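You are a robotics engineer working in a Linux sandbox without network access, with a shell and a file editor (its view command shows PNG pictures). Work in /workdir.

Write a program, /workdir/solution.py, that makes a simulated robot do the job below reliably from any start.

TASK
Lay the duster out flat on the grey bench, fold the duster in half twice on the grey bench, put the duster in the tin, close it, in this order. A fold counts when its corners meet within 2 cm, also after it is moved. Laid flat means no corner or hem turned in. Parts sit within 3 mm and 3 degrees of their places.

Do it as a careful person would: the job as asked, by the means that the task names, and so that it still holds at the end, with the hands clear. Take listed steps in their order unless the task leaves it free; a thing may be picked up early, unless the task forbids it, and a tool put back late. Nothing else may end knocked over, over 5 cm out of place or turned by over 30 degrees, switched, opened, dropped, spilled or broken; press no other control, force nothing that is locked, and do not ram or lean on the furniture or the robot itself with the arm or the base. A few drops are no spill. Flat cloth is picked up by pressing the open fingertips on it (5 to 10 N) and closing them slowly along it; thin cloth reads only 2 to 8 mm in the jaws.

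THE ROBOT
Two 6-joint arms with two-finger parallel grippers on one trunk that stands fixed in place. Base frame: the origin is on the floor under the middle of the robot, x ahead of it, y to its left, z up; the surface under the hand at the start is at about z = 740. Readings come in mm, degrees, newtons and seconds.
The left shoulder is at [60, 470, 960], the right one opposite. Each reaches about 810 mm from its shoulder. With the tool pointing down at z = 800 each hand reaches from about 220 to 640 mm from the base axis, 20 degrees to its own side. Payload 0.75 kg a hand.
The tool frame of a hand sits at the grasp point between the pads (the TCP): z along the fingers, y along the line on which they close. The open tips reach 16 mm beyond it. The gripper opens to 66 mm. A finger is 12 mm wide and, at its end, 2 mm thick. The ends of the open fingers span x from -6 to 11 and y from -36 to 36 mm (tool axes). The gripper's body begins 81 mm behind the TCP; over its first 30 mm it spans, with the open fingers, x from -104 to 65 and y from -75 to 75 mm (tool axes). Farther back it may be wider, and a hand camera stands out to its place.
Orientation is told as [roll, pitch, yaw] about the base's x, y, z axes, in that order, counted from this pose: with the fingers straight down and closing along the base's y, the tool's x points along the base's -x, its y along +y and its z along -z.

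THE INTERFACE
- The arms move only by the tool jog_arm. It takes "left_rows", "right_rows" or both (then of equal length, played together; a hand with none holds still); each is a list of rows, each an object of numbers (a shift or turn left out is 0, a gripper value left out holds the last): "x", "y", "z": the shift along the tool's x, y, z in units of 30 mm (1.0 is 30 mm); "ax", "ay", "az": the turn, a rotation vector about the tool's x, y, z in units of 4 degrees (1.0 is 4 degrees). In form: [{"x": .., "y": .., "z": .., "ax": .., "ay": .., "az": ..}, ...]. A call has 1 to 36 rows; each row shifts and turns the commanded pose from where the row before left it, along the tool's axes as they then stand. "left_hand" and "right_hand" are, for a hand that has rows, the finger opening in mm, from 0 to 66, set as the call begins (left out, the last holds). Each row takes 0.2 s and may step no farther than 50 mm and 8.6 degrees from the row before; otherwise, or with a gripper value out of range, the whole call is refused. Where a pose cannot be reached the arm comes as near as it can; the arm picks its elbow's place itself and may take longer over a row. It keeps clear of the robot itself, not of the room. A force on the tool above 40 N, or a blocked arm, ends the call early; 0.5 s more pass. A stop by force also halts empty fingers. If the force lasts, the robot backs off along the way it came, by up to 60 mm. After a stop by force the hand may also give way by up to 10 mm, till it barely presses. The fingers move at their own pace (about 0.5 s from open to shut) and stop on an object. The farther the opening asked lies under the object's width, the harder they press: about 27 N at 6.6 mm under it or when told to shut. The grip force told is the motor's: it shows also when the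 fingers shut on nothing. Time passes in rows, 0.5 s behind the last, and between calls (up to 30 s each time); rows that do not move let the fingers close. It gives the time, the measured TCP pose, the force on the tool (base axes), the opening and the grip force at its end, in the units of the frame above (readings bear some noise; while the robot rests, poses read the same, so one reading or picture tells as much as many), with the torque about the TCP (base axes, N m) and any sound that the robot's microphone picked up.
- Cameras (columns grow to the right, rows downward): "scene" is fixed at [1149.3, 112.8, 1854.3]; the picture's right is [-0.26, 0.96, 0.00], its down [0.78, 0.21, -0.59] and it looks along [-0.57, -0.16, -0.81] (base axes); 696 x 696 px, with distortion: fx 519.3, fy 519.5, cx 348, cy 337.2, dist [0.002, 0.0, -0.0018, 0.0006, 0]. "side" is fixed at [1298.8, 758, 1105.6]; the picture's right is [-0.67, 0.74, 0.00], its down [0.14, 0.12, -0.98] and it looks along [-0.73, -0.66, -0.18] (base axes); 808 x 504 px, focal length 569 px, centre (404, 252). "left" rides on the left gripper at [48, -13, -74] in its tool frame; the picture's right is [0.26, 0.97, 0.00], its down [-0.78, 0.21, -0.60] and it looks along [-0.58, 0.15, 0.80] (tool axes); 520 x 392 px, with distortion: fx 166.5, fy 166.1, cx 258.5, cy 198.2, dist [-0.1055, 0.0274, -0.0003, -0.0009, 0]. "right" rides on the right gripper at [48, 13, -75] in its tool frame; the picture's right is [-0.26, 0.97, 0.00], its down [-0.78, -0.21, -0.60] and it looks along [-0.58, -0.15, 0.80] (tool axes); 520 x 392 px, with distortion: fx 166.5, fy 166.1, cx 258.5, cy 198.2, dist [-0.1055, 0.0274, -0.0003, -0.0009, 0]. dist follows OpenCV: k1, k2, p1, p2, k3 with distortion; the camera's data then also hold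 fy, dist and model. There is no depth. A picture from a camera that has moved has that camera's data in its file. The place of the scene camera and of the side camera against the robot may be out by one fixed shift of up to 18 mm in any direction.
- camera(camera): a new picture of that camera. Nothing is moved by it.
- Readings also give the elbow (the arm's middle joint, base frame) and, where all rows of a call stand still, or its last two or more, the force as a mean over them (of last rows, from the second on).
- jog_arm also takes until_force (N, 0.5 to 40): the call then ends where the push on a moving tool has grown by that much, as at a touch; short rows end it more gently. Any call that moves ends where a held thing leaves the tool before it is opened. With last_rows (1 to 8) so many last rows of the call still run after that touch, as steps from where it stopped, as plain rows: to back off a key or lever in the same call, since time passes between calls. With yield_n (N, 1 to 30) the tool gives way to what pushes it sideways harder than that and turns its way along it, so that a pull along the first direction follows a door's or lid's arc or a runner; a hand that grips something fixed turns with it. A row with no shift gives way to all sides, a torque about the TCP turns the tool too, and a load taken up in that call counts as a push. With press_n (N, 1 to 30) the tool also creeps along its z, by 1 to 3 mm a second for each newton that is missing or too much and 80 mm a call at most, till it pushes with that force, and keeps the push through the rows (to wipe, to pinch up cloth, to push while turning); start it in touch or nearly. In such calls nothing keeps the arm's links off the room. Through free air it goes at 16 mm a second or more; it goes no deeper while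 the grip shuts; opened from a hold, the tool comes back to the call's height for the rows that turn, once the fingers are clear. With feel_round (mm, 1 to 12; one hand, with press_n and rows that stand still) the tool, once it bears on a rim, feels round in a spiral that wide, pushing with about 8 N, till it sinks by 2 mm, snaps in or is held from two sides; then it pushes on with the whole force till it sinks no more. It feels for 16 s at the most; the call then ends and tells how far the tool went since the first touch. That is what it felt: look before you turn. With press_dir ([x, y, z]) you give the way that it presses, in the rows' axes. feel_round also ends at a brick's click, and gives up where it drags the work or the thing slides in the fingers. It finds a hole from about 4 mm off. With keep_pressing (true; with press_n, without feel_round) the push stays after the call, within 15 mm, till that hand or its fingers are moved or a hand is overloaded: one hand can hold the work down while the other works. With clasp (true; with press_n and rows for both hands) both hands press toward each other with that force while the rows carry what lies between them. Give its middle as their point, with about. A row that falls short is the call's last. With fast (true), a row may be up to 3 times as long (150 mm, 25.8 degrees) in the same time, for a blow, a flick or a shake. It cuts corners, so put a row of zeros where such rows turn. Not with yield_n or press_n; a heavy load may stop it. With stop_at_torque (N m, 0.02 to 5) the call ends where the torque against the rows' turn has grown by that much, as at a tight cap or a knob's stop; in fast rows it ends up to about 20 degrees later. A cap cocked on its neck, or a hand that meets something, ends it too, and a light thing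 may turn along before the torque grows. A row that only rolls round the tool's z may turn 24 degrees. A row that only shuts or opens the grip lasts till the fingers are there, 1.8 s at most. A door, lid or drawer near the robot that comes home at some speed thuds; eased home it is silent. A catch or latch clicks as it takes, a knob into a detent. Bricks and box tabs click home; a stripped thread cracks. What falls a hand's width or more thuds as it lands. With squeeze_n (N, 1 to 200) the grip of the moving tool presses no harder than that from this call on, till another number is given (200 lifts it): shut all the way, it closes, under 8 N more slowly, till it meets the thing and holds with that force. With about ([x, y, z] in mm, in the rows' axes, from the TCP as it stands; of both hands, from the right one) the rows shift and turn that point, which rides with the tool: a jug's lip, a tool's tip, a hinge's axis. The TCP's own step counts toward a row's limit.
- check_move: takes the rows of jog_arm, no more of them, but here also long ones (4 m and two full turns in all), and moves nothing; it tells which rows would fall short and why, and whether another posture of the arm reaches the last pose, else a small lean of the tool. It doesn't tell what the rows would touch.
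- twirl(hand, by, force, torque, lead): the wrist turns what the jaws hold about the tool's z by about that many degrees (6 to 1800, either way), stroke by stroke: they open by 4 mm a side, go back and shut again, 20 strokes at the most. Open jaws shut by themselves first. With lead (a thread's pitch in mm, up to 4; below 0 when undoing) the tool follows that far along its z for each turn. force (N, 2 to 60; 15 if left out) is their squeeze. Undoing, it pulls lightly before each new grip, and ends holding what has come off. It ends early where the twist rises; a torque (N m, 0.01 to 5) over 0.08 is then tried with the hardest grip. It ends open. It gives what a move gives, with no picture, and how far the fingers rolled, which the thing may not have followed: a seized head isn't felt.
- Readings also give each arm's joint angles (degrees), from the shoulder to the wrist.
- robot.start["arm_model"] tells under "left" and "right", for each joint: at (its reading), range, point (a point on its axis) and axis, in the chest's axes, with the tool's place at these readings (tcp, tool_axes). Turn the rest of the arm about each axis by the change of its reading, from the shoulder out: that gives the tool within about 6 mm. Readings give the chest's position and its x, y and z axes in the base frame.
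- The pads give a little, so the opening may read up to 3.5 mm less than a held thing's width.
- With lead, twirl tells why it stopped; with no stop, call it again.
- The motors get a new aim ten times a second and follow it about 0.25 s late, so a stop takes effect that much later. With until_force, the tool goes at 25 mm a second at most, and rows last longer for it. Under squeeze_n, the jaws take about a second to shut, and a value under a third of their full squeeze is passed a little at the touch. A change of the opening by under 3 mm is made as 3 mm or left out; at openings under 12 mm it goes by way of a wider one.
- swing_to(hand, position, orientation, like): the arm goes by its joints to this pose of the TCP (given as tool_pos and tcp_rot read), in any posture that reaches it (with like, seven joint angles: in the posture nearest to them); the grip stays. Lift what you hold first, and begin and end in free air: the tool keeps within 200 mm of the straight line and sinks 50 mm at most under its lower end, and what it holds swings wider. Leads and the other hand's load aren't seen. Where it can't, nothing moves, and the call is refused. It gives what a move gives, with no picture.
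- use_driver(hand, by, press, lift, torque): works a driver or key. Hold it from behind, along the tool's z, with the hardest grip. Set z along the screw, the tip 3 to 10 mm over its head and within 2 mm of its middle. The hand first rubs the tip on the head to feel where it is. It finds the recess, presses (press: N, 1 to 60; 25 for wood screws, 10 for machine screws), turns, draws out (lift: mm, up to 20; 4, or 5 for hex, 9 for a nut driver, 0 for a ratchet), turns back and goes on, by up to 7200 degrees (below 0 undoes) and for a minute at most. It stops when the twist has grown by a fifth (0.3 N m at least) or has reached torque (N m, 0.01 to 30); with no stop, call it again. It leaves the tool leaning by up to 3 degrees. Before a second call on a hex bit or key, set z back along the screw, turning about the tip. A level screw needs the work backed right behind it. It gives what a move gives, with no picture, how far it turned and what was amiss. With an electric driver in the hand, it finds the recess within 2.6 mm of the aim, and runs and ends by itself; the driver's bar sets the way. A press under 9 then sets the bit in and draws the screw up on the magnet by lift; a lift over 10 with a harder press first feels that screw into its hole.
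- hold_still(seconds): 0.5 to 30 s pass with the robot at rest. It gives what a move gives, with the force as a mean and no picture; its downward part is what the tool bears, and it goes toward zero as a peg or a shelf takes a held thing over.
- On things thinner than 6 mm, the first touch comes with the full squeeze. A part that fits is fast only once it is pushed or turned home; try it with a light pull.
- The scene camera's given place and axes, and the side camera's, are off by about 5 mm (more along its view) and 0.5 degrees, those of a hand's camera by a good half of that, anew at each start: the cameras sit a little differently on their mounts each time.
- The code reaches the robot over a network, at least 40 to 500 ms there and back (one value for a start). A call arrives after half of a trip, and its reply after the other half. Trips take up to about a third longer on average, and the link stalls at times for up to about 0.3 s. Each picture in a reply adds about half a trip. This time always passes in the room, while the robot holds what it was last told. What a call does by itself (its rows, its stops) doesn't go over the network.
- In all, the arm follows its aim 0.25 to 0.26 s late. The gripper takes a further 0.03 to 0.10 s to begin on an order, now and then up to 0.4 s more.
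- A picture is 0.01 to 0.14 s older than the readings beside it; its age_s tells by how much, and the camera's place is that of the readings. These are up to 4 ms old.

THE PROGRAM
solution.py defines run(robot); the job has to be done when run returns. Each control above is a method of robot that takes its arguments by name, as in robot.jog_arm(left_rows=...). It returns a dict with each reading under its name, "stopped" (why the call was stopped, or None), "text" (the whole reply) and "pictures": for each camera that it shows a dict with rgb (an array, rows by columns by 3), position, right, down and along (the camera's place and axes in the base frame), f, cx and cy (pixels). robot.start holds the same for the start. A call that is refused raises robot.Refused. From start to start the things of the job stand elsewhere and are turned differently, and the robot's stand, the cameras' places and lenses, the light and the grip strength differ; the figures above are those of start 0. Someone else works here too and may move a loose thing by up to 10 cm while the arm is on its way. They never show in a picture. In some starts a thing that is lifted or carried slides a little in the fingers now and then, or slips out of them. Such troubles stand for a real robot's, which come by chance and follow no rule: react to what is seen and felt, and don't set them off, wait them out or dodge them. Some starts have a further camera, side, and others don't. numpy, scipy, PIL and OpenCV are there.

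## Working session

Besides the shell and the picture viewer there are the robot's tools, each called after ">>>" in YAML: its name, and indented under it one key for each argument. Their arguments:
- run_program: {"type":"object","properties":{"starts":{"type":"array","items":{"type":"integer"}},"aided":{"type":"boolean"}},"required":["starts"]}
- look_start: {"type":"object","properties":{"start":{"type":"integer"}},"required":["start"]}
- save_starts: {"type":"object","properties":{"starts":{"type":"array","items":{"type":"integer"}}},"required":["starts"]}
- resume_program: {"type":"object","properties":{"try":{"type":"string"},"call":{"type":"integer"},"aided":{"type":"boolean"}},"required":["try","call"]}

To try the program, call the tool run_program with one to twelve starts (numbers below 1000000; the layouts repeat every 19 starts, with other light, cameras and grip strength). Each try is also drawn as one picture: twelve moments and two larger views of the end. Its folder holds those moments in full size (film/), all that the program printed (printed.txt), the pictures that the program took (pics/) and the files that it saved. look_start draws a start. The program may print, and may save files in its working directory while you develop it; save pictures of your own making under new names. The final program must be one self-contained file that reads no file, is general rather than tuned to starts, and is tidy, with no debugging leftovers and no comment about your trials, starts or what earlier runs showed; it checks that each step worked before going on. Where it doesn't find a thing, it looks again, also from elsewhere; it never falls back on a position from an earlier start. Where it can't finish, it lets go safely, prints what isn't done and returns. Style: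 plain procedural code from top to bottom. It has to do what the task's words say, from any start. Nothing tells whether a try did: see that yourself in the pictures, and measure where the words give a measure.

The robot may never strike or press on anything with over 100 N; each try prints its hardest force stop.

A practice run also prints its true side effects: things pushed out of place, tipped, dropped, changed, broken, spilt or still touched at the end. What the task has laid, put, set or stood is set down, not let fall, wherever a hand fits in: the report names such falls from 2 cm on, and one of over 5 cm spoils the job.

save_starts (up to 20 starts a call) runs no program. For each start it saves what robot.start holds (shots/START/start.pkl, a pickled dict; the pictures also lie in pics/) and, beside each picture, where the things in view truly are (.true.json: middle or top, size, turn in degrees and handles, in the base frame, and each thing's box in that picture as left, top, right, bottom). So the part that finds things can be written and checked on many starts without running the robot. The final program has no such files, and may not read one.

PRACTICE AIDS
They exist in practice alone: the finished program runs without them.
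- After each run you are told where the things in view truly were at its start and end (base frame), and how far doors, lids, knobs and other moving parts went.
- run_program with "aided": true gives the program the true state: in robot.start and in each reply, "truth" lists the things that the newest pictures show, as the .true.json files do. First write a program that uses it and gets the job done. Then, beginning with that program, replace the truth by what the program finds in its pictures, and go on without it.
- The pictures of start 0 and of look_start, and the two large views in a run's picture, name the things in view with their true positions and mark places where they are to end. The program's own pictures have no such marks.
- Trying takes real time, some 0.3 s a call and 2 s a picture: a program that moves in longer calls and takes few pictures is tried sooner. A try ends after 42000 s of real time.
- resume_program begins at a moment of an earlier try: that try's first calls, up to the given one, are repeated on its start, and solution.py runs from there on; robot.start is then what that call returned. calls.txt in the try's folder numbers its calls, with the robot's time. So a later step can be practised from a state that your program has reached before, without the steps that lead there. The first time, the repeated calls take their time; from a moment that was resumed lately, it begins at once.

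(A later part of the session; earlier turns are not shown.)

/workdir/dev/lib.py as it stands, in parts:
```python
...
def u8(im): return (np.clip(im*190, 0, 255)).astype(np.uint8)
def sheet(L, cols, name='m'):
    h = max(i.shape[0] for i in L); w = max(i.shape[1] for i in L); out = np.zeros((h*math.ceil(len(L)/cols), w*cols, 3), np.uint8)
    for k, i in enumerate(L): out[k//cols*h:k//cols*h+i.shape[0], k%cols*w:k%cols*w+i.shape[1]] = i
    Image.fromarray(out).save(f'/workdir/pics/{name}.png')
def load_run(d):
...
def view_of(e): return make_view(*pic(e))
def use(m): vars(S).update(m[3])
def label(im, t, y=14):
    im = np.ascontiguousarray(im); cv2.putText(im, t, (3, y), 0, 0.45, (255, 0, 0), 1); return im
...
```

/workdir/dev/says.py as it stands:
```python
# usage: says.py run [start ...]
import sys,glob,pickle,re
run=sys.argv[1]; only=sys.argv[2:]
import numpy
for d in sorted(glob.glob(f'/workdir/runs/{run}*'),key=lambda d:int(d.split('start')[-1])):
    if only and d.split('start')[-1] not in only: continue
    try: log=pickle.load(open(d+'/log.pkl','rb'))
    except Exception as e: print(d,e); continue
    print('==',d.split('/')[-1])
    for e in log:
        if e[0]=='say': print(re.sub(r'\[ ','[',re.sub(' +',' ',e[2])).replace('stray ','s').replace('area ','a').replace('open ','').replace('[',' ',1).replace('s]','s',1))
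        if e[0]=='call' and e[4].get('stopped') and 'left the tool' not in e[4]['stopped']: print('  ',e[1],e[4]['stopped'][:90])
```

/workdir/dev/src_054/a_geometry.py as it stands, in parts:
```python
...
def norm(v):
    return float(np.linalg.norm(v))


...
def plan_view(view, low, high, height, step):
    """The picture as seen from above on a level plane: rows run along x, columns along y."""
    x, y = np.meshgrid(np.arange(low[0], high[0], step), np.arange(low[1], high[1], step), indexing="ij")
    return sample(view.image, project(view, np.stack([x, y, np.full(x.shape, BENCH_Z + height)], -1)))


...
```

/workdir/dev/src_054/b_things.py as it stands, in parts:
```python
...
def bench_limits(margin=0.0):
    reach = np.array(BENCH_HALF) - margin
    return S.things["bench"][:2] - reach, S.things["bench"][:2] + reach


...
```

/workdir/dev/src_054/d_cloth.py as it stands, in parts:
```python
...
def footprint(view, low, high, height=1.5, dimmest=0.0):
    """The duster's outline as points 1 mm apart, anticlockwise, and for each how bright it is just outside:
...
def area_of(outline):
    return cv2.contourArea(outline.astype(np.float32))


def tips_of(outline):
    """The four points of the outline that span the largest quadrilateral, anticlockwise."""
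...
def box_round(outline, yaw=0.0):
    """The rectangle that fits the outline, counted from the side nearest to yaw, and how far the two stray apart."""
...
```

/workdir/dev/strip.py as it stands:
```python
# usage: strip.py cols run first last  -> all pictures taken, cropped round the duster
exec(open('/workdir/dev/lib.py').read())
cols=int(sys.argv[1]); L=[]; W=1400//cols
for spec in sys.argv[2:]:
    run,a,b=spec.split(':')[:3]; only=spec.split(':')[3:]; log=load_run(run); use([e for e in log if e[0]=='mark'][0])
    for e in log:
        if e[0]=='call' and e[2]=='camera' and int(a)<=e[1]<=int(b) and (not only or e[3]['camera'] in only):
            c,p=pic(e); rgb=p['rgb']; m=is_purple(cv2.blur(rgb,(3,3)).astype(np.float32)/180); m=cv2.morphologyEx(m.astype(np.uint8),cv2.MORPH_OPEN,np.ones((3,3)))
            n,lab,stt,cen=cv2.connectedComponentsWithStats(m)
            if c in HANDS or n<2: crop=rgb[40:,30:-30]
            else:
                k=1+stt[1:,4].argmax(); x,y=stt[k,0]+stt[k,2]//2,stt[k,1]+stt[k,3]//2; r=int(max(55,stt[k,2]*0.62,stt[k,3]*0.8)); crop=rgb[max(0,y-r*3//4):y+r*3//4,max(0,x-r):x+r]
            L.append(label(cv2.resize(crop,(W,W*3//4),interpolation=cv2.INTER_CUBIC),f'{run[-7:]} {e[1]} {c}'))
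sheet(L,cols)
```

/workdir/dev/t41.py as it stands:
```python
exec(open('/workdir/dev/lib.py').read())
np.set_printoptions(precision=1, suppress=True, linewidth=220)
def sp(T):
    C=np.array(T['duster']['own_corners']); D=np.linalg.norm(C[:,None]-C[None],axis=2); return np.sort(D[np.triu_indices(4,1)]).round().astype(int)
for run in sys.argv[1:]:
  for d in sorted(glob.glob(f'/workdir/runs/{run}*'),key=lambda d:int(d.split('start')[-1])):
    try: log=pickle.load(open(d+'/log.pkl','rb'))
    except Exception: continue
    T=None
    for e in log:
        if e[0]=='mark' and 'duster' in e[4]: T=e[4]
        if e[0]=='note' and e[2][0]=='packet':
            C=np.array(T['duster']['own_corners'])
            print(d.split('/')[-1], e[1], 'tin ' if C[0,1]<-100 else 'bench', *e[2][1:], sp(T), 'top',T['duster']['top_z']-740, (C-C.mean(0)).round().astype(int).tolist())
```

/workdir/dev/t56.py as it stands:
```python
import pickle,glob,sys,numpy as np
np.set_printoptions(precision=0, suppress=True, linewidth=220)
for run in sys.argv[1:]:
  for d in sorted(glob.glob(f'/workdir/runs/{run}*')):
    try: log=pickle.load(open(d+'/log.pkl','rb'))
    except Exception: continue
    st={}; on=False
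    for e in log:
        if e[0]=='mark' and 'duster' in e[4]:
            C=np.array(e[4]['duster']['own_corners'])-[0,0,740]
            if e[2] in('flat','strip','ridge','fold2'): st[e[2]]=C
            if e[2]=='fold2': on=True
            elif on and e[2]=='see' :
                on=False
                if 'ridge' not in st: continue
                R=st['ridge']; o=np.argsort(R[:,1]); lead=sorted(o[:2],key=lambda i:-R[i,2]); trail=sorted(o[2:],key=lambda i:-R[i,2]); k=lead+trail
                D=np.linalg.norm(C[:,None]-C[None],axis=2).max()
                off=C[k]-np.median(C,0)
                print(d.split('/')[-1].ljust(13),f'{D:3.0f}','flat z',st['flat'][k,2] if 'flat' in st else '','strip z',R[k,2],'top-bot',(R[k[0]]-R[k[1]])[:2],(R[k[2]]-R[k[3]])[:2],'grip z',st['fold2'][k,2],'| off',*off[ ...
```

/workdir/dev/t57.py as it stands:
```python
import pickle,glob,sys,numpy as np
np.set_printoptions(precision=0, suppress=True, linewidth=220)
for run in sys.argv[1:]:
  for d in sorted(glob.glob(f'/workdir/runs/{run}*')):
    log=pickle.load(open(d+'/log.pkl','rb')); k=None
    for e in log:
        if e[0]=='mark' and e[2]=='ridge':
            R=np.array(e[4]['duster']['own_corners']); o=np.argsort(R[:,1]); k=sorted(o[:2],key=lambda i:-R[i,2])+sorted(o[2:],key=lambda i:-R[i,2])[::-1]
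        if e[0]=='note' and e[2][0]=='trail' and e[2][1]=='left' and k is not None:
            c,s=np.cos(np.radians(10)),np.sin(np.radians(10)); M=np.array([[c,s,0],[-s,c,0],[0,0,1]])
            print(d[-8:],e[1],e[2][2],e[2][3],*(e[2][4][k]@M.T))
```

>>> run_program:
  starts: [146,152,142,147,148,138,150,211,221,225,151,137]
  aided: true

```text
start 146: the program ran to its end; ended at 403 s after 273 calls; force stops 0; side effects: none; picture: runs/056_start146/film.png
truly, at the start (base frame, mm): duster middle [273.0, -1.0, 755.0], its own corners [[196.0, 92.0, 754.0], [280.0, 30.0, 741.0], [334.0, -120.0, 741.0], [377.0, 8.0, 741.0]], 39% lying open; grey bench top [480.0, 10.0, 740.0], turned -90.0 degrees; box top [281.0, -322.0, 744.0], turned -177.0 degrees; tin middle [281.0, -322.0, 762.0], turned -177.0 degrees; blue lid middle [281.0, 265.0, 757.0], turned -85.0 degrees
truly, at the end (base frame, mm): duster middle [278.0, -326.0, 748.0], its own corners [[326.0, -258.0, 745.0], [329.0, -264.0, 745.0], [334.0, -276.0, 745.0], [321.0, -266.0, 758.0]], 28% lying open; grey bench top [480.0, 10.0, 740.0], turned -90.0 degrees; tin middle [281.0, -323.0, 762.0], turned -177.0 degrees; blue lid middle [281.0, -322.0, 796.0], turned -87.0 degrees
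wall 2134

start 152: the program ran to its end; ended at 500 s after 351 calls; force stops 0; side effects: lens cloth is still touched; picture: runs/056_start152/film.png
truly, at the start (base frame, mm): duster middle [447.0, -36.0, 756.0], its own corners [[350.0, 13.0, 746.0], [440.0, -22.0, 741.0], [552.0, -108.0, 741.0], [541.0, -14.0, 741.0]], 34% lying open; grey bench top [530.0, -40.0, 740.0], turned -90.0 degrees; box top [499.0, -421.0, 744.0], turned 51.0 degrees; tin middle [499.0, -421.0, 762.0], turned 51.0 degrees; blue lid middle [447.0, 228.0, 757.0], turned -44.0 degrees
truly, at the end (base frame, mm): duster middle [343.0, 55.0, 748.0], its own corners [[409.0, 142.0, 742.0], [415.0, 143.0, 741.0], [387.0, -52.0, 741.0], [387.0, -35.0, 748.0]], 42% lying open; grey bench top [530.0, -40.0, 740.0], turned -90.0 degrees; box top [499.0, -421.0, 744.0], turned 51.0 degrees; tin middle [499.0, -421.0, 762.0], turned 51.0 degrees; blue lid middle [521.0, 434.0, 757.0], turned 0.0 degrees
time limit
wall 2763

start 142: the program ran to its end; ended at 500 s after 324 calls; force stops 0; side effects: none; picture: runs/056_start142/film.png
truly, at the start (base frame, mm): duster middle [421.0, -62.0, 752.0], its own corners [[322.0, 0.0, 743.0], [413.0, -58.0, 740.0], [526.0, -152.0, 741.0], [513.0, -22.0, 741.0]], 36% lying open; grey bench top [530.0, -40.0, 740.0], turned -90.0 degrees; box top [374.0, -369.0, 744.0], turned -90.0 degrees; tin middle [374.0, -369.0, 762.0], turned -90.0 degrees; blue lid middle [424.0, 225.0, 757.0], turned 33.0 degrees
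truly, at the end (base frame, mm): duster middle [382.0, 2.0, 741.0], its own corners [[508.0, 125.0, 741.0], [261.0, 124.0, 741.0], [259.0, -123.0, 741.0], [505.0, -118.0, 741.0]], 100% lying open; grey bench top [530.0, -40.0, 740.0], turned -90.0 degrees; box top [374.0, -369.0, 744.0], turned -90.0 degrees; tin middle [374.0, -369.0, 762.0], turned -90.0 degrees; blue lid middle [523.0, 429.0, 757.0], turned 90.0 degrees
time limit
wall 2751

start 147: the program ran to its end; ended at 501 s after 318 calls; force stops 0; side effects: lens cloth is still touched; picture: runs/056_start147/film.png
truly, at the start (base frame, mm): duster middle [443.0, -80.0, 755.0], its own corners [[370.0, 3.0, 751.0], [437.0, -61.0, 741.0], [536.0, -161.0, 741.0], [539.0, -86.0, 741.0]], 32% lying open; grey bench top [530.0, -40.0, 740.0], turned -90.0 degrees; box top [475.0, -399.0, 744.0], turned -165.0 degrees; tin middle [475.0, -399.0, 762.0], turned -165.0 degrees; blue lid middle [503.0, 196.0, 757.0], turned -12.0 degrees
truly, at the end (base frame, mm): duster middle [367.0, 44.0, 743.0], its own corners [[424.0, 156.0, 741.0], [425.0, 151.0, 742.0], [438.0, -48.0, 746.0], [439.0, -42.0, 741.0]], 48% lying open; grey bench top [530.0, -40.0, 740.0], turned -90.0 degrees; box top [475.0, -399.0, 744.0], turned -165.0 degrees; tin middle [475.0, -399.0, 762.0], turned -165.0 degrees; blue lid middle [517.0, 430.0, 757.0], turned 0.0 degrees
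time limit
wall 2424

start 148: the program ran to its end; ended at 503 s after 368 calls; force stops 0; side effects: none; picture: runs/056_start148/film.png
truly, at the start (base frame, mm): duster middle [343.0, -30.0, 754.0], its own corners [[306.0, 108.0, 741.0], [319.0, -13.0, 741.0], [423.0, -111.0, 741.0], [438.0, -21.0, 741.0]], 38% lying open; grey bench top [480.0, 10.0, 740.0], turned -90.0 degrees; box top [433.0, -280.0, 744.0], turned 96.0 degrees; tin middle [433.0, -280.0, 762.0], turned 96.0 degrees; blue lid middle [342.0, 263.0, 757.0], turned -39.0 degrees
truly, at the end (base frame, mm): duster middle [336.0, -9.0, 743.0], its own corners [[474.0, 90.0, 741.0], [242.0, 117.0, 741.0], [249.0, -121.0, 741.0], [421.0, -149.0, 741.0]], 86% lying open; grey bench top [480.0, 10.0, 740.0], turned -90.0 degrees; box top [433.0, -280.0, 744.0], turned 96.0 degrees; tin middle [433.0, -280.0, 762.0], turned 96.0 degrees; blue lid middle [519.0, 426.0, 757.0], turned 1.0 degrees
time limit
wall 2635

start 138: the program ran to its end; ended at 500 s after 329 calls; force stops 0; side effects: none; picture: runs/056_start138/film.png
truly, at the start (base frame, mm): duster middle [448.0, 43.0, 756.0], its own corners [[451.0, 182.0, 741.0], [457.0, 78.0, 741.0], [494.0, -96.0, 741.0], [403.0, 54.0, 765.0]], 31% lying open; grey bench top [580.0, 60.0, 740.0], turned -90.0 degrees; box top [511.0, -316.0, 744.0], turned 20.0 degrees; tin middle [511.0, -316.0, 762.0], turned 20.0 degrees; blue lid middle [586.0, 414.0, 757.0], turned 135.0 degrees
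truly, at the end (base frame, mm): duster middle [398.0, 41.0, 743.0], its own corners [[448.0, 157.0, 742.0], [449.0, 158.0, 741.0], [440.0, -80.0, 744.0], [440.0, -74.0, 744.0]], 47% lying open; grey bench top [580.0, 60.0, 740.0], turned -90.0 degrees; box top [511.0, -316.0, 744.0], turned 20.0 degrees; tin middle [511.0, -316.0, 762.0], turned 20.0 degrees; blue lid middle [523.0, 435.0, 757.0], turned -179.0 degrees
time limit
wall 2679

start 150: the program ran to its end; ended at 398 s after 258 calls; force stops 0; side effects: none; picture: runs/056_start150/film.png
truly, at the start (base frame, mm): duster middle [425.0, 25.0, 755.0], its own corners [[331.0, 83.0, 743.0], [420.0, 42.0, 741.0], [519.0, -79.0, 741.0], [515.0, 62.0, 741.0]], 35% lying open; grey bench top [580.0, 60.0, 740.0], turned -90.0 degrees; box top [430.0, -285.0, 744.0], turned 156.0 degrees; tin middle [430.0, -285.0, 762.0], turned 156.0 degrees; blue lid middle [524.0, 327.0, 757.0], turned -71.0 degrees
truly, at the end (base frame, mm): duster middle [427.0, -290.0, 747.0], its own corners [[503.0, -260.0, 746.0], [503.0, -263.0, 745.0], [505.0, -267.0, 745.0], [500.0, -265.0, 748.0]], 28% lying open; grey bench top [580.0, 60.0, 740.0], turned -90.0 degrees; box top [429.0, -288.0, 744.0], turned 156.0 degrees; tin middle [429.0, -288.0, 762.0], turned 156.0 degrees; blue lid middle [428.0, -289.0, 796.0], turned -114.0 degrees
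wall 2125

start 211: the program ran to its end; ended at 502 s after 370 calls; force stops 0; side effects: none; picture: runs/056_start211/film.png
truly, at the start (base frame, mm): duster middle [359.0, -28.0, 753.0], its own corners [[325.0, 112.0, 746.0], [345.0, 1.0, 741.0], [438.0, -127.0, 741.0], [462.0, -15.0, 742.0]], 43% lying open; grey bench top [480.0, 10.0, 740.0], turned -90.0 degrees; box top [409.0, -307.0, 744.0], turned 125.0 degrees; tin middle [409.0, -307.0, 762.0], turned 125.0 degrees; blue lid middle [428.0, 247.0, 757.0], turned -46.0 degrees
truly, at the end (base frame, mm): duster middle [411.0, -296.0, 747.0], its own corners [[429.0, -219.0, 747.0], [424.0, -215.0, 746.0], [421.0, -217.0, 745.0], [423.0, -219.0, 745.0]], 29% lying open; grey bench top [480.0, 10.0, 740.0], turned -90.0 degrees; box top [411.0, -309.0, 744.0], turned 125.0 degrees; tin middle [411.0, -309.0, 762.0], turned 125.0 degrees; blue lid middle [345.0, 12.0, 757.0], turned -55.0 degrees
time limit
wall 2562

start 221: the program ran to its end; ended at 501 s after 351 calls; force stops 0; side effects: lens cloth is still touched; picture: runs/056_start221/film.png
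truly, at the start (base frame, mm): duster middle [359.0, -128.0, 753.0], its own corners [[325.0, 12.0, 746.0], [345.0, -99.0, 741.0], [438.0, -227.0, 741.0], [462.0, -115.0, 742.0]], 43% lying open; grey bench top [480.0, -90.0, 740.0], turned -90.0 degrees; box top [406.0, -460.0, 744.0], turned -22.0 degrees; tin middle [406.0, -460.0, 762.0], turned -22.0 degrees; blue lid middle [486.0, 170.0, 757.0], turned 112.0 degrees
truly, at the end (base frame, mm): duster middle [481.0, 35.0, 748.0], its own corners [[560.0, 130.0, 746.0], [527.0, 124.0, 743.0], [503.0, -77.0, 741.0], [472.0, -37.0, 740.0]], 35% lying open; grey bench top [480.0, -90.0, 740.0], turned -90.0 degrees; box top [406.0, -460.0, 744.0], turned -22.0 degrees; tin middle [406.0, -460.0, 762.0], turned -22.0 degrees; blue lid middle [516.0, 404.0, 757.0], turned 91.0 degrees; etch cell leaflet middle [689.0, 160.0, 508.0], turned -90.0 degrees; polishing holder leaflet middle [689.0, -340.0, 508.0], turned -90.0 degrees
time limit
wall 2649

start 225: the program ran to its end; ended at 502 s after 331 calls; force stops 0; side effects: lens cloth is still touched; picture: runs/056_start225/film.png
truly, at the start (base frame, mm): duster middle [359.0, -78.0, 753.0], its own corners [[325.0, 62.0, 746.0], [345.0, -49.0, 741.0], [438.0, -177.0, 741.0], [462.0, -65.0, 741.0]], 43% lying open; grey bench top [480.0, -40.0, 740.0], turned -90.0 degrees; box top [391.0, -371.0, 744.0], turned 133.0 degrees; tin middle [391.0, -371.0, 762.0], turned 133.0 degrees; blue lid middle [297.0, 186.0, 757.0], turned -141.0 degrees
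truly, at the end (base frame, mm): duster middle [377.0, 50.0, 744.0], its own corners [[448.0, 137.0, 741.0], [454.0, 140.0, 740.0], [437.0, -55.0, 740.0], [438.0, -48.0, 744.0]], 47% lying open; grey bench top [480.0, -40.0, 740.0], turned -90.0 degrees; box top [391.0, -371.0, 744.0], turned 133.0 degrees; tin middle [391.0, -371.0, 762.0], turned 133.0 degrees; blue lid middle [524.0, 426.0, 757.0], turned -89.0 degrees; etch cell leaflet middle [689.0, 210.0, 508.0], turned -90.0 degrees
time limit
wall 2566

start 151: the program ran to its end; ended at 501 s after 333 calls; force stops 0; side effects: lc lid is still touched; picture: runs/056_start151/film.png
truly, at the start (base frame, mm): duster middle [407.0, -94.0, 757.0], its own corners [[308.0, -36.0, 749.0], [399.0, -70.0, 740.0], [509.0, -174.0, 741.0], [492.0, -56.0, 741.0]], 33% lying open; grey bench top [480.0, -90.0, 740.0], turned -90.0 degrees; box top [519.0, -394.0, 744.0], turned 66.0 degrees; tin middle [519.0, -394.0, 762.0], turned 66.0 degrees; blue lid middle [382.0, 136.0, 757.0], turned 98.0 degrees
truly, at the end (base frame, mm): duster middle [518.0, -397.0, 747.0], its own corners [[595.0, -370.0, 746.0], [594.0, -374.0, 745.0], [594.0, -380.0, 745.0], [592.0, -372.0, 747.0]], 28% lying open; grey bench top [480.0, -90.0, 740.0], turned -90.0 degrees; box top [519.0, -396.0, 744.0], turned 66.0 degrees; tin middle [519.0, -396.0, 762.0], turned 66.0 degrees; blue lid middle [518.0, -396.0, 801.0], turned 66.0 degrees; polishing holder leaflet middle [689.0, -340.0, 508.0], turned -90.0 degrees
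time limit
wall 2758

start 137: the program ran to its end; ended at 500 s after 331 calls; force stops 0; side effects: lens cloth is still touched; picture: runs/056_start137/film.png
truly, at the start (base frame, mm): duster middle [338.0, -73.0, 756.0], its own corners [[251.0, 5.0, 763.0], [324.0, -58.0, 741.0], [410.0, -187.0, 741.0], [436.0, -70.0, 741.0]], 35% lying open; grey bench top [530.0, -40.0, 740.0], turned -90.0 degrees; box top [465.0, -358.0, 744.0], turned -152.0 degrees; tin middle [465.0, -358.0, 762.0], turned -152.0 degrees; blue lid middle [468.0, 207.0, 757.0], turned 161.0 degrees
truly, at the end (base frame, mm): duster middle [455.0, -1.0, 743.0], its own corners [[342.0, 117.0, 748.0], [528.0, 119.0, 749.0], [552.0, -112.0, 745.0], [360.0, -127.0, 750.0]], 80% lying open; grey bench top [530.0, -40.0, 740.0], turned -90.0 degrees; box top [465.0, -358.0, 744.0], turned -152.0 degrees; tin middle [465.0, -358.0, 762.0], turned -152.0 degrees; blue lid middle [530.0, 422.0, 757.0], turned 180.0 degrees; etch cell leaflet middle [739.0, 210.0, 508.0], turned -90.0 degrees
time limit
wall 2839
```

```bash
cd /workdir; python3 dev/f3.py 055 056 | sed 's/ n:[0-9.\/]*([^)]*)//g; s/ s[0-9]* \[/ [/' | cut -c1-260
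```

```text
== 55_start135
 FLAT@144
   180 see [121 243] [1 2 245 245 247 247] d4.0 b:2.1/30(3,229-235) d:2.1/30(4,170-176) uneven [0.7 0.7] [165.1 158.4]
   235 see [120 126] [2 2 3 4 4 5] packet [122.5 124.3] 0.97 taken 3.1 [2 3 3 4 4 6]
   264 see [120 123] [1 4 5 5 8 9] packet [121.1 124.4] 0.96
== 55_start145
 FLAT@353
== 55_start149
 FLAT@114
   145 see [121 247] [5 7 240 245 247 252] d5.3 d3.0 b:2.0/0(18,229-251)
   179 see [121 238] [2 20 226 226 245 245]
   191 see [121 247] [2 12 236 236 248 248] d1.5 b:1.8/1(13,228-244)
   214 see [122 234] [2 13 233 234 246 247]
   225 see [120 246] [2 12 235 236 247 248] d5.0 d2.0 b:2.2/1(11,223-239)
   253 see [118 236] [3 10 238 239 248 249]
   265 see [119 244] [3 9 236 237 245 246] d1.7 b:2.0/33(8,232-241) d:2.0/33(8,159-168) uneven [2.9 -4.3] [157.5 156.3]
   315 see [124 121] [4 5 7 10 11 13] packet [125. 127.2] 0.95
== 55_start154
 FLAT@189
   225 see [121 245] [4 4 244 245 246 247] d2.0 b:2.3/20(5,230-233) d:2.3/20(6,169-171) uneven [6. -6.5] [167.1 157.2]
   282 see [121 114] [2 3 4 5 5 5] packet [123.5 123.7] 0.97 taken 2.7 [2 3 4 5 6 6]
   310 see [121 125] [3 3 4 4 6 8] packet [125.1 125.5] 0.96
== 55_start164

== 55_start168
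 FLAT@87
   118 see [128 245] [9 14 238 244 247 253] d11.9 d4.0 d4.1 d1.5 b:3.0/4(9,228-238) d:3.0/4(10,188-199) uneven [7.4 -8.8] [159.9 158. ]
   201 see [123 118] [2 3 4 4 5 6] packet [124. 124.5] 0.96 taken 2.7 [1 3 3 4 5 6]
   231 see [121 125] [2 3 5 5 6 9] packet [123.1 126. ] 0.97
== 55_start173
 FLAT@124
   151 see [121 243] [4 4 243 244 246 247] d1.8 b:3.1/4(4,233-237) d:3.1/4(4,194-199) uneven [-1.2 -5.4] [161.6 163.3]
   202 see [122 118] [1 4 5 6 6 9] packet [124.9 122.6] 0.97 taken 2.9 [2 3 4 5 5 7]
   230 see [121 123] [3 3 4 6 7 9] packet [123. 123.9] 0.96
== 55_start183
 FLAT@236
   263 see [134 246] [4 10 242 246 246 250] d12.4 d3.3 b:4.3/0(9,228-234)
   298 see [123 216] [2 9 228 229 233 234]
   309 see [120 245] [2 9 243 244 248 249] d1.1 b:2.6/11(9,234-240) d:2.6/11(8,188-193) uneven [5.9 1.7] [164.3 160.7]
== 55_start187

== 55_start192
 FLAT@267
   292 see [120 245] [1 4 244 244 247 247] d5.0 d0.9 b:2.6/2(4,231-237) d:2.6/2(4,195-200) uneven [7.5 7. ] [169.3 166.1]
== 55_start202
 FLAT@253
   280 see [120 244] [3 10 241 243 246 248] d4.0 d3.0 b:1.8/1(9,237-244)
   311 see [122 228] [1 10 240 240 246 246]
   323 see [120 245] [1 9 243 243 248 248] d2.4 d-1.5 b:2.6/10(9,235-242) d:2.6/10(10,205-212) uneven [-0.6 -11.6] [167.4 198.7]
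== 55_start206
 FLAT@103
   129 see [121 247] [4 8 239 243 246 250] d5.0 d1.1 b:2.7/12(8,229-237) d:2.5/12(7,172-179) uneven [6.8 -10. ] [169.1 152.7]
   194 see [122 114] [1 2 2 5 7 7] packet [124.7 124.7] 0.96 taken 3.2 [1 1 2 6 7 8]
   223 see [121 123] [1 3 4 6 7 9] packet [123.6 124. ] 0.96
== 56_start137

== 56_start138
 FLAT@273
   303 see [119 244] [3 5 243 245 248 250] d2.7 b:3.0/2(6,232-239) d:4.1/0(6,231-238)
   328 see [121 220] [2 6 231 232 237 238]
== 56_start142

== 56_start146
 FLAT@125
   150 see [120 243] [4 9 238 241 244 247] d3.6 b:3.9/9(10,226-238) d:3.9/9(9,179-189) uneven [3.5 4.9] [166.6 166.3]
   206 see [125 119] [5 9 11 12 13 14] packet [126.7 125.6] 0.96 taken 2.3 [6 7 12 12 14 15]
   236 see [123 124] [7 13 15 16 20 21] packet [126.6 126.2] 0.95
== 56_start147
 FLAT@229
   258 see [128 245] [9 11 243 245 247 250] d14.1 d3.9 b:2.7/15(6,229-234) d:2.7/15(6,161-166)
   300 see [120 164] [5 7 162 165 169 171]
   312 see [121 226] [5 8 194 199 199 205]
== 56_start148

== 56_start150
 FLAT@95
   125 see [119 245] [1 5 242 242 247 247] d2.9 b:3.3/4(4,234-238) d:3.3/4(4,185-189) uneven [0.8 0.2] [165.3 155.6]
   183 see [123 116] [4 4 5 7 10 12] packet [127. 124.2] 0.96 taken 3.0 [3 3 4 7 9 11]
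   211 see [121 122] [3 4 4 5 7 7] packet [125.5 123. ] 0.96
== 56_start151
 FLAT@153
   179 see [119 243] [3 3 243 243 246 246] d4.9 d1.0 b:3.1/3(4,233-239) d:3.1/2(4,190-195) uneven [-1. -3.7] [159.3 162.9]
   245 see [125 115] [3 6 8 8 12 13] packet [126.3 124.9] 0.96 taken 2.7 [3 6 8 9 13 14]
   275 see [121 123] [3 4 4 6 8 10] packet [126.7 124.2] 0.95
== 56_start152
 FLAT@199
   226 see [123 243] [1 7 243 243 247 247] d4.2 d5.2 d2.1 b:2.2/0(9,231-244)
   263 see [135 224] [4 9 233 237 241 245]
   273 see [120 239] [2 9 238 240 246 248] d-8.0 d-1.0 b:2.2/0(8,231-243)
   311 see [127 227] [6 8 234 239 241 246]
   323 see [122 245] [5 8 237 241 244 248] d1.1 b:2.2/2(14,221-238) d:2.2/1(17,175-196)
   347 see [152 193] [6 18 179 180 195 197]
== 56_start211
 FLAT@194
   224 see [125 245] [6 7 245 245 247 247] d9.1 d4.0 d4.0 b:2.5/12(2,233-233) d:2.5/13(1,188-188) uneven [8.5 -8.7] [164.3 154.7]
   292 see [121 117] [1 2 2 4 4 4] packet [123.3 123.2] 0.96 taken 3.2 [1 1 2 5 5 5]
   321 see [123 123] [3 4 4 6 6 8] packet [125.2 124.1] 0.96
== 56_start221
 FLAT@103
   130 see [123 246] [4 10 239 242 247 250] d2.4 b:2.7/10(7,228-235) d:2.7/10(6,176-183)
   167 see [125 187] [1 6 164 165 169 169]
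   179 see [124 223] [2 5 187 188 191 192]
   185 see [124 224] [2 5 187 188 191 192]
   197 see [121 236] [2 2 214 216 216 218] d6.2 d3.7 b:2.7/11(3,212-213) d:2.7/12(3,156-159) uneven [12.3 -8.1] [124.9 222. ]
   255 see [119 122] [4 11 15 18 18 25] packet [123.9 123.5] 0.95
   274 see [121 123] [4 10 14 17 17 24]
== 56_start225
 FLAT@166
   195 see [124 244] [7 8 239 243 245 249] d2.2 b:2.1/0(9,239-251)
   219 see [123 239] [4 9 239 243 247 251]
   231 see [121 247] [4 8 240 244 247 251] d-0.4 b:2.9/3(7,230-240) d:2.9/3(7,198-207) uneven [-0.1 7.1] [185.9 213.4]
   271 see [123 195] [2 7 201 202 207 208]
   283 see [123 233] [3 6 212 215 217 220] d3.4 b:2.1/2(10,204-215)
   305 see [123 206] [6 7 207 212 212 216]
   317 see [123 221] [6 7 189 194 195 200]
   323 see [123 221] [6 7 189 194 195 200]
```

```bash
cd /workdir; python3 dev/t56.py 055 056 | cut -c1-18,95-260; python3 dev/says.py 056 221 | tail -22 | cut -c1-200; python3 dev/t57.py 056_start221 056_start146 055_start202;  python3 dev/t41.py 055 056 | cut -c1-200 | grep -v "\[[0-9] [0-9] [0-9] [0-9] [0-9] [0-9]\]"
```

```text
055_start135    5 z [1. 2. 2. 1.] | off [0. 2.] [ 0. -2.] [-0. -2.] [-2.  2.] z [2. 1. 3. 2.]
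055_start149   13 [3. 1. 1. 1.] | off [ 4. -8.] [2. 2.] [-4. -2.] [-2.  2.] z [1. 1. 3. 2.]
055_start154    5 [2. 1. 1. 2.] | off [ 2. -2.] [-0.  2.] [-2.  2.] [ 0. -2.] z [1. 1. 2. 3.]
055_start168    6 [2. 1. 2. 1.] | off [-0. -3.] [0. 1.] [ 0. -1.] [-4.  2.] z [1. 2. 3. 2.]
055_start173    9 z [4. 1. 1. 1.] | off [-4. -0.] [0. 0.] [ 4. -4.] [0. 2.] z [1. 2. 3. 3.]
055_start206    7 z [1. 2. 1. 1.] | off [0. 1.] [ 0. -6.] [ 0. -1.] [-1.  1.] z [2. 1. 3. 2.]
056_start146   14 [3. 1. 3. 1.] | off [ 6. -5.] [2. 3.] [-4. -3.] [-2.  4.] z [ 1.  1. 10.  2.]
056_start150   12 [1. 2. 2. 1.] | off [2. 0.] [ 8. -4.] [-2.  0.] [-2.  3.] z [1. 1. 4. 2.]
056_start151   13 [3. 1. 2. 1.] | off [ 6. -5.] [4. 0.] [-4.  0.] [-4.  3.] z [1. 1. 3. 2.]
056_start211    4 [3. 1. 1. 2.] | off [-1.  0.] [0. 0.] [0. 1.] [ 1. -3.] z [1. 1. 3. 3.]
056_start221   25 z [1. 1. 1. 1.] | off [2. 2.] [-2.  5.] [-12.  -9.] [12. -2.] z [1. 2. 3. 2.]
 185 265s SEE [124 224] s19 a0.45 | 0.48 [2 5 187 188 191 192] top 24
 197 281s SEE [121 236] s17 a0.48 | 0.5 [2 2 214 216 216 218] top 22
 205 293s depth 6.2
 212 301s depth 3.7
 220 309s shot bitten [299.2 38. 14.8] gap 2.7 grip 10.9 F -2.2 [2 3 212 213 213 213] top 37.0
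 223 312s shot drawn [266. 40.9 32.3] gap 2.7 grip 11.9 F 1.1 [2 3 156 157 158 159] top 53.0
 229 319s shot nipped [366.9 29.9 16.5] gap 2.3 grip 21.9 F -0.1 [1 4 171 171 172 173] top 41.0
 237 327s shot nipped [323.1 35.9 19. ] gap 2.1 grip 21.8 F -0.2 [3 3 162 163 164 165] top 35.0
 238 327s uneven [12.3 -8.1] [124.9 222. ]
 255 357s SEE [119 122] s16 a0.24 | 0.28 [4 11 15 18 18 25] top 36
 257 360s packet [123.9 123.5] 0.95
 268 375s the right hand cannot reach [249. 140. 771.]
 274 382s SEE [121 123] s13 a0.25 | 0.28 [4 10 14 17 17 24] top 35
 274 382s drag left [268.3 265.1 740. ]
 292 420s SEE [209 108] s37 a0.34 | 0.4 [13 67 125 130 187 193] top 54
 292 420s pair 180.0 r c2/102 l c0/10
 299 431s SEE [209 108] s36 a0.34 | 0.4 [13 67 125 130 187 193] top 54
 299 431s pair 180.0 r c2/102 l c0/10
 326 468s taut 200.7
 327 468s length 130.0
 343 488s SEE [102 222] s55 a0.32 | 0.35 [34 51 171 190 204 216] top 40
 343 488s pair 0.0 l c1/93 r c2/47
start221 242 1 [297. 536.  70.] [-30.  21. -78.] [-36.  26. -82.] [  6.  76. -44.] [-49.  43. -63.]
start221 244 2 [296. 460.  63.] [-23.  62. -69.] [-22.  82. -68.] [ -4. 104. -28.] [-36.  81. -52.]
start221 246 3 [296. 377.  57.] [ -5. 131.   1.] [ -6. 135.   2.] [ -5. 130.   3.] [-21. 126.   3.]
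start221 248 4 [288. 188.  50.] [-10. 132.   1.] [-12. 136.   2.] [-10. 130.   3.] [-25. 125.   3.]
start146 193 1 [296. 641.  71.] [ 47. -15. -29.] [ 54.  -4. -34.] [ 52.   3. -35.] [ 55.  16. -23.]
start146 195 2 [296. 569.  62.] [ 70.  39. -21.] [ 70.  45. -26.] [ 66.  50. -26.] [ 63.  52. -15.]
start146 197 3 [298. 486.  55.] [75. 64.  1.] [76. 71.  1.] [72. 76.  2.] [69. 70.  3.]
start146 199 4 [288. 187.  53.] [72. 74.  1.] [71. 82.  1.] [67. 85.  2.] [65. 79.  3.]
start202 372 1 [297. 540.  68.] [ 44. -15. -37.] [ 46.  -7. -43.] [ 43.   1. -44.] [ 49.  18. -34.]
start202 374 2 [296. 467.  63.] [ 59.  43. -29.] [ 59.  48. -33.] [ 56.  49. -34.] [ 59.  58. -22.]
start202 376 3 [295. 388.  55.] [66. 72.  1.] [66. 79.  1.] [65. 81.  2.] [65. 77.  3.]
start202 378 4 [290. 186.  55.] [61. 78.  1.] [60. 84.  1.] [57. 86.  2.] [59. 82.  3.]
055_start149 317 bench [125.  127.2] 0.95 [ 4  5  7 10 11 13] top 12.0 [[-4, 0, 1], [-3, 4, 0], [2, 3, -1], [4, -7, -1]]
056_start146 208 bench [126.7 125.6] 0.96 [ 5  9 11 12 13 14] top 16.0 [[-3, 4, -2], [2, 3, -2], [5, -5, -2], [-5, -3, 6]]
056_start146 236 tin  [126.6 126.2] 0.95 [ 7 13 15 16 20 21] top 25.0 [[-2, 8, -3], [2, 2, -3], [6, -10, -3], [-6, 1, 10]]
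056_start150 185 bench [127.  124.2] 0.96 [ 4  4  5  7 10 12] top 15.0 [[-4, 3, 0], [0, 0, -1], [6, -4, -1], [-3, 0, 2]]
056_start151 247 bench [126.3 124.9] 0.96 [ 3  6  8  8 12 13] top 17.0 [[-4, 4, 0], [3, 0, -1], [6, -4, -1], [-5, 0, 1]]
056_start151 275 tin  [126.7 124.2] 0.95 [ 3  4  4  6  8 10] top 19.0 [[1, 4, 0], [0, 0, -1], [0, -6, -1], [-2, 2, 1]]
056_start221 257 bench [123.9 123.5] 0.95 [ 4 11 15 18 18 25] top 36.0 [[12, -1, 0], [-12, -8, 1], [-1, 6, 0], [2, 3, -1]]
```

```bash
cd /workdir; python3 dev/f3.py 055 056 | grep -o " b:.*" | grep " d:" | sed 's/uneven/u/' | cut -c1-200; cat dev/shots.py | head -30; python3 - <<'E'
import pickle,glob,numpy as np
for d in sorted(glob.glob('/workdir/runs/05[1-6]*')+glob.glob('/workdir/runs/048*')):
    try: log=pickle.load(open(d+'/log.pkl','rb'))
    except Exception: continue
    for e in log:
        if e[0]=='mark' and e[2]=='flat':
            D=e[4]['duster']; C=np.array(D['own_corners']); M=np.linalg.norm(C[:,None]-C[None],axis=2); s=np.sort(M[np.triu_indices(4,1)]).round().astype(int)
            if D['lies_open']<0.99 or s[0]<238 or s[4]<338: print(d[-12:],D['lies_open'],s,C[:,2]-740,D['top_z']-740)
E
```

```text
 b:2.1/30(3,229-235) d:2.1/30(4,170-176) n:3.1/30(2,153-156) n:3.8/10(3,159-161) u [0.7 0.7] [165.1 158.4]
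 b:2.0/33(8,232-241) d:2.0/33(8,159-168) n:3.3/33(6,153-161) n:3.3/5(5,158-164) u [2.9 -4.3] [157.5 156.3]
 b:2.3/20(5,230-233) d:2.3/20(6,169-171) n:4.3/21(3,158-160) n:4.7/10(3,162-162) u [6. -6.5] [167.1 157.2]
 b:3.0/4(9,228-238) d:3.0/4(10,188-199) n:3.2/33(4,179-183) n:3.6/12(2,165-167) u [7.4 -8.8] [159.9 158. ]
 b:3.1/4(4,233-237) d:3.1/4(4,194-199) n:4.0/32(4,161-163) n:4.0/12(4,163-165) u [-1.2 -5.4] [161.6 163.3]
 b:2.6/11(9,234-240) d:2.6/11(8,188-193) n:3.1/24(7,160-163) n:4.8/10(7,163-167) u [5.9 1.7] [164.3 160.7]
 b:2.6/2(4,231-237) d:2.6/2(4,195-200) n:3.8/28(3,158-160) n:4.2/8(5,163-166) u [7.5 7. ] [169.3 166.1]
 b:2.6/10(9,235-242) d:2.6/10(10,205-212) n:3.9/27(9,197-204) n:4.4/8(9,197-203) u [-0.6 -11.6] [167.4 198.7]
 b:2.7/12(8,229-237) d:2.5/12(7,172-179) n:4.3/27(3,155-159) n:4.8/9(2,160-163) u [6.8 -10. ] [169.1 152.7]
 b:3.0/2(6,232-239) d:4.1/0(6,231-238)
 b:3.9/9(10,226-238) d:3.9/9(9,179-189) n:3.7/33(7,154-162) n:4.4/13(8,157-164) u [3.5 4.9] [166.6 166.3]
 b:2.7/15(6,229-234) d:2.7/15(6,161-166) n:0.0/17(7,162-171)
 b:3.3/4(4,234-238) d:3.3/4(4,185-189) n:4.0/24(2,156-158) n:4.3/9(2,159-161) u [0.8 0.2] [165.3 155.6]
 b:3.1/3(4,233-239) d:3.1/2(4,190-195) n:3.9/30(5,154-160) n:4.2/9(4,159-160) u [-1. -3.7] [159.3 162.9]
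 b:2.2/2(14,221-238) d:2.2/1(17,175-196)
 b:2.5/12(2,233-233) d:2.5/13(1,188-188) n:4.3/20(4,160-162) n:4.7/10(4,161-165) u [8.5 -8.7] [164.3 154.7]
 b:2.7/10(7,228-235) d:2.7/10(6,176-183) n:3.8/22(5,171-177) n:2.1/2(7,161-169)
 b:2.7/11(3,212-213) d:2.7/12(3,156-159) n:2.3/22(4,171-173) n:2.1/22(3,162-165) u [12.3 -8.1] [124.9 222. ]
 b:2.9/3(7,230-240) d:2.9/3(7,198-207) n:3.1/33(8,197-207) n:3.6/9(7,200-207) u [-0.1 7.1] [185.9 213.4]
# usage: shots.py cols tags run[:k,k] ...
import sys,pickle,subprocess
cols,tags=sys.argv[1],sys.argv[2].split(','); specs=[]
for a in sys.argv[3:]:
    run,*ks=a.split(':'); log=pickle.load(open(f'/workdir/runs/{run}/log.pkl','rb')); k=-1
    for e in log:
        if e[0]=='note' and e[2][0]=='depth': last=e[1]
        if e[0]=='note' and e[2][0]=='shot':
            if e[2][1]=='bitten': k+=1
            if not ks or str(k) in ks[0].split(','):
                if e[2][1]=='bitten' and 'depth' in tags: specs.append(f'{run}:{last}:{last}')
                if e[2][1] in tags: specs.append(f'{run}:{e[1]-1}:{e[1]}')
subprocess.run(['python3','/workdir/dev/strip.py',cols]+specs)
/048_start31 0.98 [239 240 241 242 331 349] [1. 1. 1. 1.] 10.0
/048_start33 0.99 [232 241 243 246 339 341] [1. 1. 1. 1.] 13.0
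/048_start34 0.97 [237 239 243 243 334 346] [1. 1. 2. 2.] 13.0
/048_start39 0.98 [208 242 244 247 323 342] [3. 2. 1. 1.] 19.0
/048_start41 1.0 [237 242 246 247 341 347] [1. 1. 1. 5.] 7.0
/051_start45 0.98 [239 241 246 248 342 347] [1. 1. 1. 1.] 12.0
/051_start45 1.0 [234 243 245 248 342 344] [1. 1. 1. 1.] 14.0
/051_start47 0.97 [245 245 247 248 346 351] [1. 1. 5. 1.] 6.0
/051_start48 0.99 [236 241 246 247 336 349] [4. 1. 1. 1.] 9.0
/051_start50 0.99 [236 240 245 246 335 349] [1. 1. 1. 1.] 14.0
/051_start50 0.99 [229 238 246 247 335 345] [1. 1. 1. 1.] 15.0
/051_start51 1.0 [237 238 244 248 342 342] [1. 1. 1. 1.] 12.0
/051_start53 0.99 [239 240 241 247 337 347] [1. 1. 1. 1.] 8.0
/051_start54 0.98 [241 246 247 247 344 350] [1. 1. 1. 1.] 7.0
054_start107 0.97 [238 241 244 247 339 347] [10.  1.  1.  1.] 12.0
/054_start59 0.97 [235 244 247 248 340 349] [1. 1. 1. 3.] 9.0
055_start149 1.0 [235 242 246 248 335 351] [1. 1. 1. 1.] 12.0
055_start168 1.0 [237 241 244 246 333 351] [1. 1. 2. 4.] 11.0
056_start151 1.0 [237 243 243 247 342 344] [1. 1. 1. 1.] 10.0
```

```bash
cd /workdir; cat > dev/t61.py <<'E'
exec(open('/workdir/dev/lib.py').read())
L=[]
for a in sys.argv[2:]:
    run,k=a.split(':'); log=load_run(run); m=[e for e in log if e[0]=='mark' and e[2]=='flat'][int(k)]; use(m)
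    C=np.array(m[4]['duster']['own_corners']); c=C.mean(0)[:2]
    es=[[e for e in log if e[0]=='call' and e[1]<=m[1] and e[2]=='camera' and e[3]['camera']=='scene'][-1]]+[e for e in log if e[0]=='call' and e[1]>m[1] and e[2]=='camera'][:2]
    for e in es:
        v=view_of(e); low=c-170; im=u8(plan_view(v,low,low+340,1.5,1.0)*1.2)
        o=footprint(v,low,low+340)[0]; b,s=box_round(o)
        for p in C: cv2.circle(im,tuple(int(x) for x in (p[:2]-low)[::-1]),2,(255,255,0),-1)
        L.append(label(im,f'{a} {v.name} {b[3:].round()} {s:.0f}'))
sheet(L,int(sys.argv[1]))
E
python3 dev/t61.py 3 048_start39:0 051_start50:1 048_start33:0
```

```text
(no output)
```

View /workdir/pics/m.png

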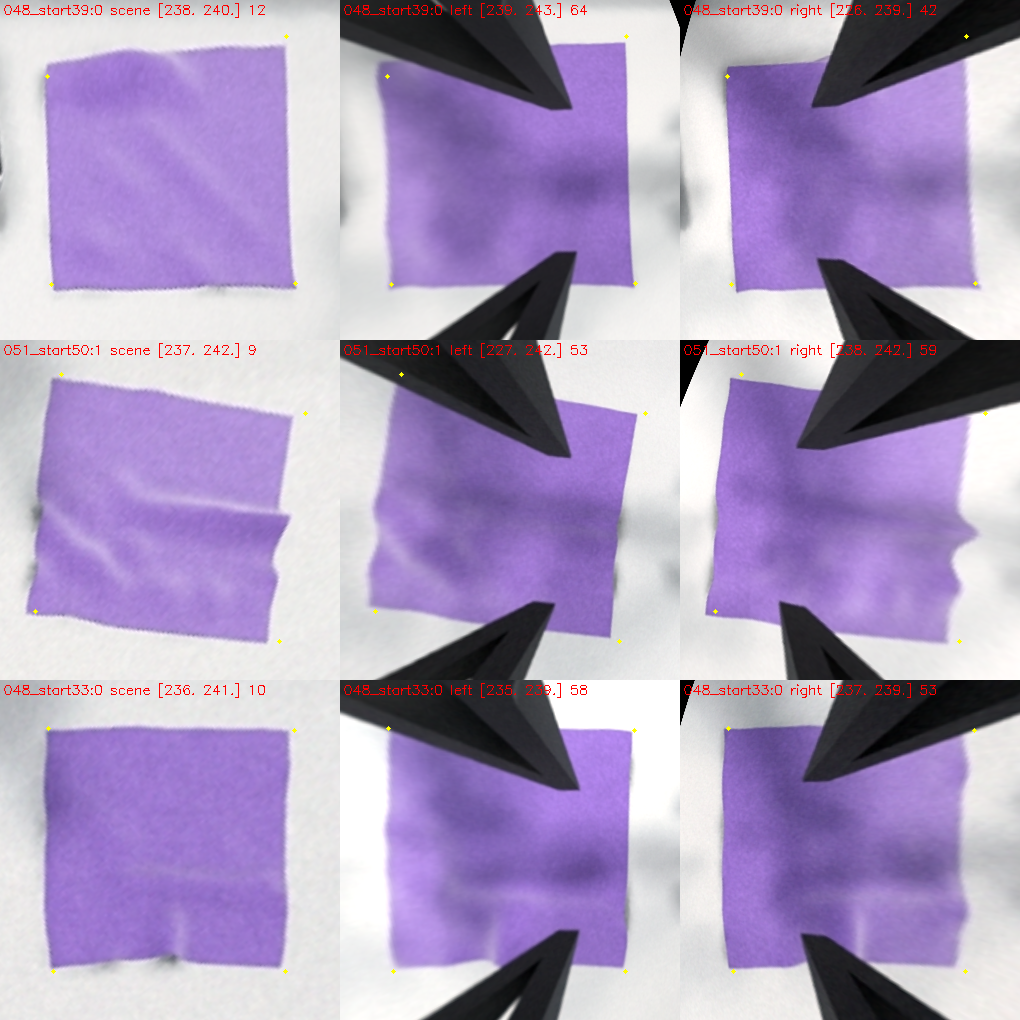

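```bash
cd /workdir; cat > dev/t62.py <<'E'
exec(open('/workdir/dev/lib.py').read())
R=[]
for d in sorted(glob.glob('/workdir/runs/05[1-9]*')+glob.glob('/workdir/runs/048*')):
    try: log=load_run(d.split('/')[-1])
    except Exception: continue
    for m in log:
        if m[0]=='mark' and m[2]=='flat' and 'duster' in m[4]:
            use(m); e=[e for e in log if e[0]=='call' and e[1]<=m[1] and e[2]=='camera' and e[3]['camera']=='scene'][-1]
            v=view_of(e); o=footprint(v,*bench_limits(-30.0))[0]; t=tips_of(o); s=np.linalg.norm(t-np.roll(t,1,0),axis=1); b,st=box_round(o)
            C=np.array(m[4]['duster']['own_corners']); M=np.linalg.norm(C[:,None]-C[None],axis=2); ts=np.sort(M[np.triu_indices(4,1)]).round().astype(int)
            R.append((s.min(),d[-12:],np.sort(s).round(),ts[:4],m[4]['duster']['lies_open'],m[4]['duster']['top_z']-740,round(st,1),round(area_of(o)/245**2,3)))
R.sort(key=lambda r:r[0])
for r in R[:16]: print(*r[1:])
print(len(R),np.percentile([r[0] for r in R],[25,50,75]), np.percentile([r[-1] for r in R],[10,50,90])*100)
E
python3 dev/t62.py
```

```text
/048_start39 [223. 235. 238. 240.] [208 242 244 247] 0.98 19.0 11.8 0.947
/051_start48 [224. 237. 237. 239.] [236 241 246 247] 0.99 9.0 9.7 0.948
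/051_start50 [224. 233. 240. 241.] [229 238 246 247] 0.99 15.0 9.2 0.947
/048_start33 [228. 232. 233. 238.] [232 241 243 246] 0.99 13.0 8.9 0.939
/051_start45 [228. 237. 238. 239.] [234 243 245 248] 1.0 14.0 6.7 0.966
/051_start50 [228. 237. 238. 239.] [236 240 245 246] 0.99 14.0 8.3 0.945
055_start149 [229. 236. 238. 240.] [235 242 246 248] 1.0 12.0 8.7 0.943
/051_start51 [230. 231. 241. 242.] [237 238 244 248] 1.0 12.0 5.0 0.956
/054_start59 [230. 236. 240. 241.] [235 244 247 248] 0.97 9.0 7.5 0.947
/048_start34 [230. 234. 236. 237.] [237 239 243 243] 0.97 13.0 8.3 0.939
056_start152 [230. 236. 238. 239.] [243 244 245 246] 1.0 8.0 5.9 0.962
054_start107 [230. 235. 236. 240.] [238 241 244 247] 0.97 12.0 5.0 0.937
055_start202 [230. 236. 240. 242.] [241 241 244 248] 1.0 8.0 4.9 0.974
055_start192 [231. 235. 237. 239.] [240 243 244 245] 1.0 8.0 7.3 0.964
/051_start53 [231. 236. 238. 240.] [240 244 246 249] 1.0 6.0 7.6 0.97
055_start168 [232. 234. 237. 239.] [237 241 244 246] 1.0 11.0 8.4 0.949
61 [231.7 234.  235.9] [94.5 96.2 97.8]
```

```bash
cd /workdir; python3 dev/shots.py 6 bitten,drawn,nipped 056_start147 056_start221:0 056_start225:1 055_start202:1
```

```text
(no output)
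```

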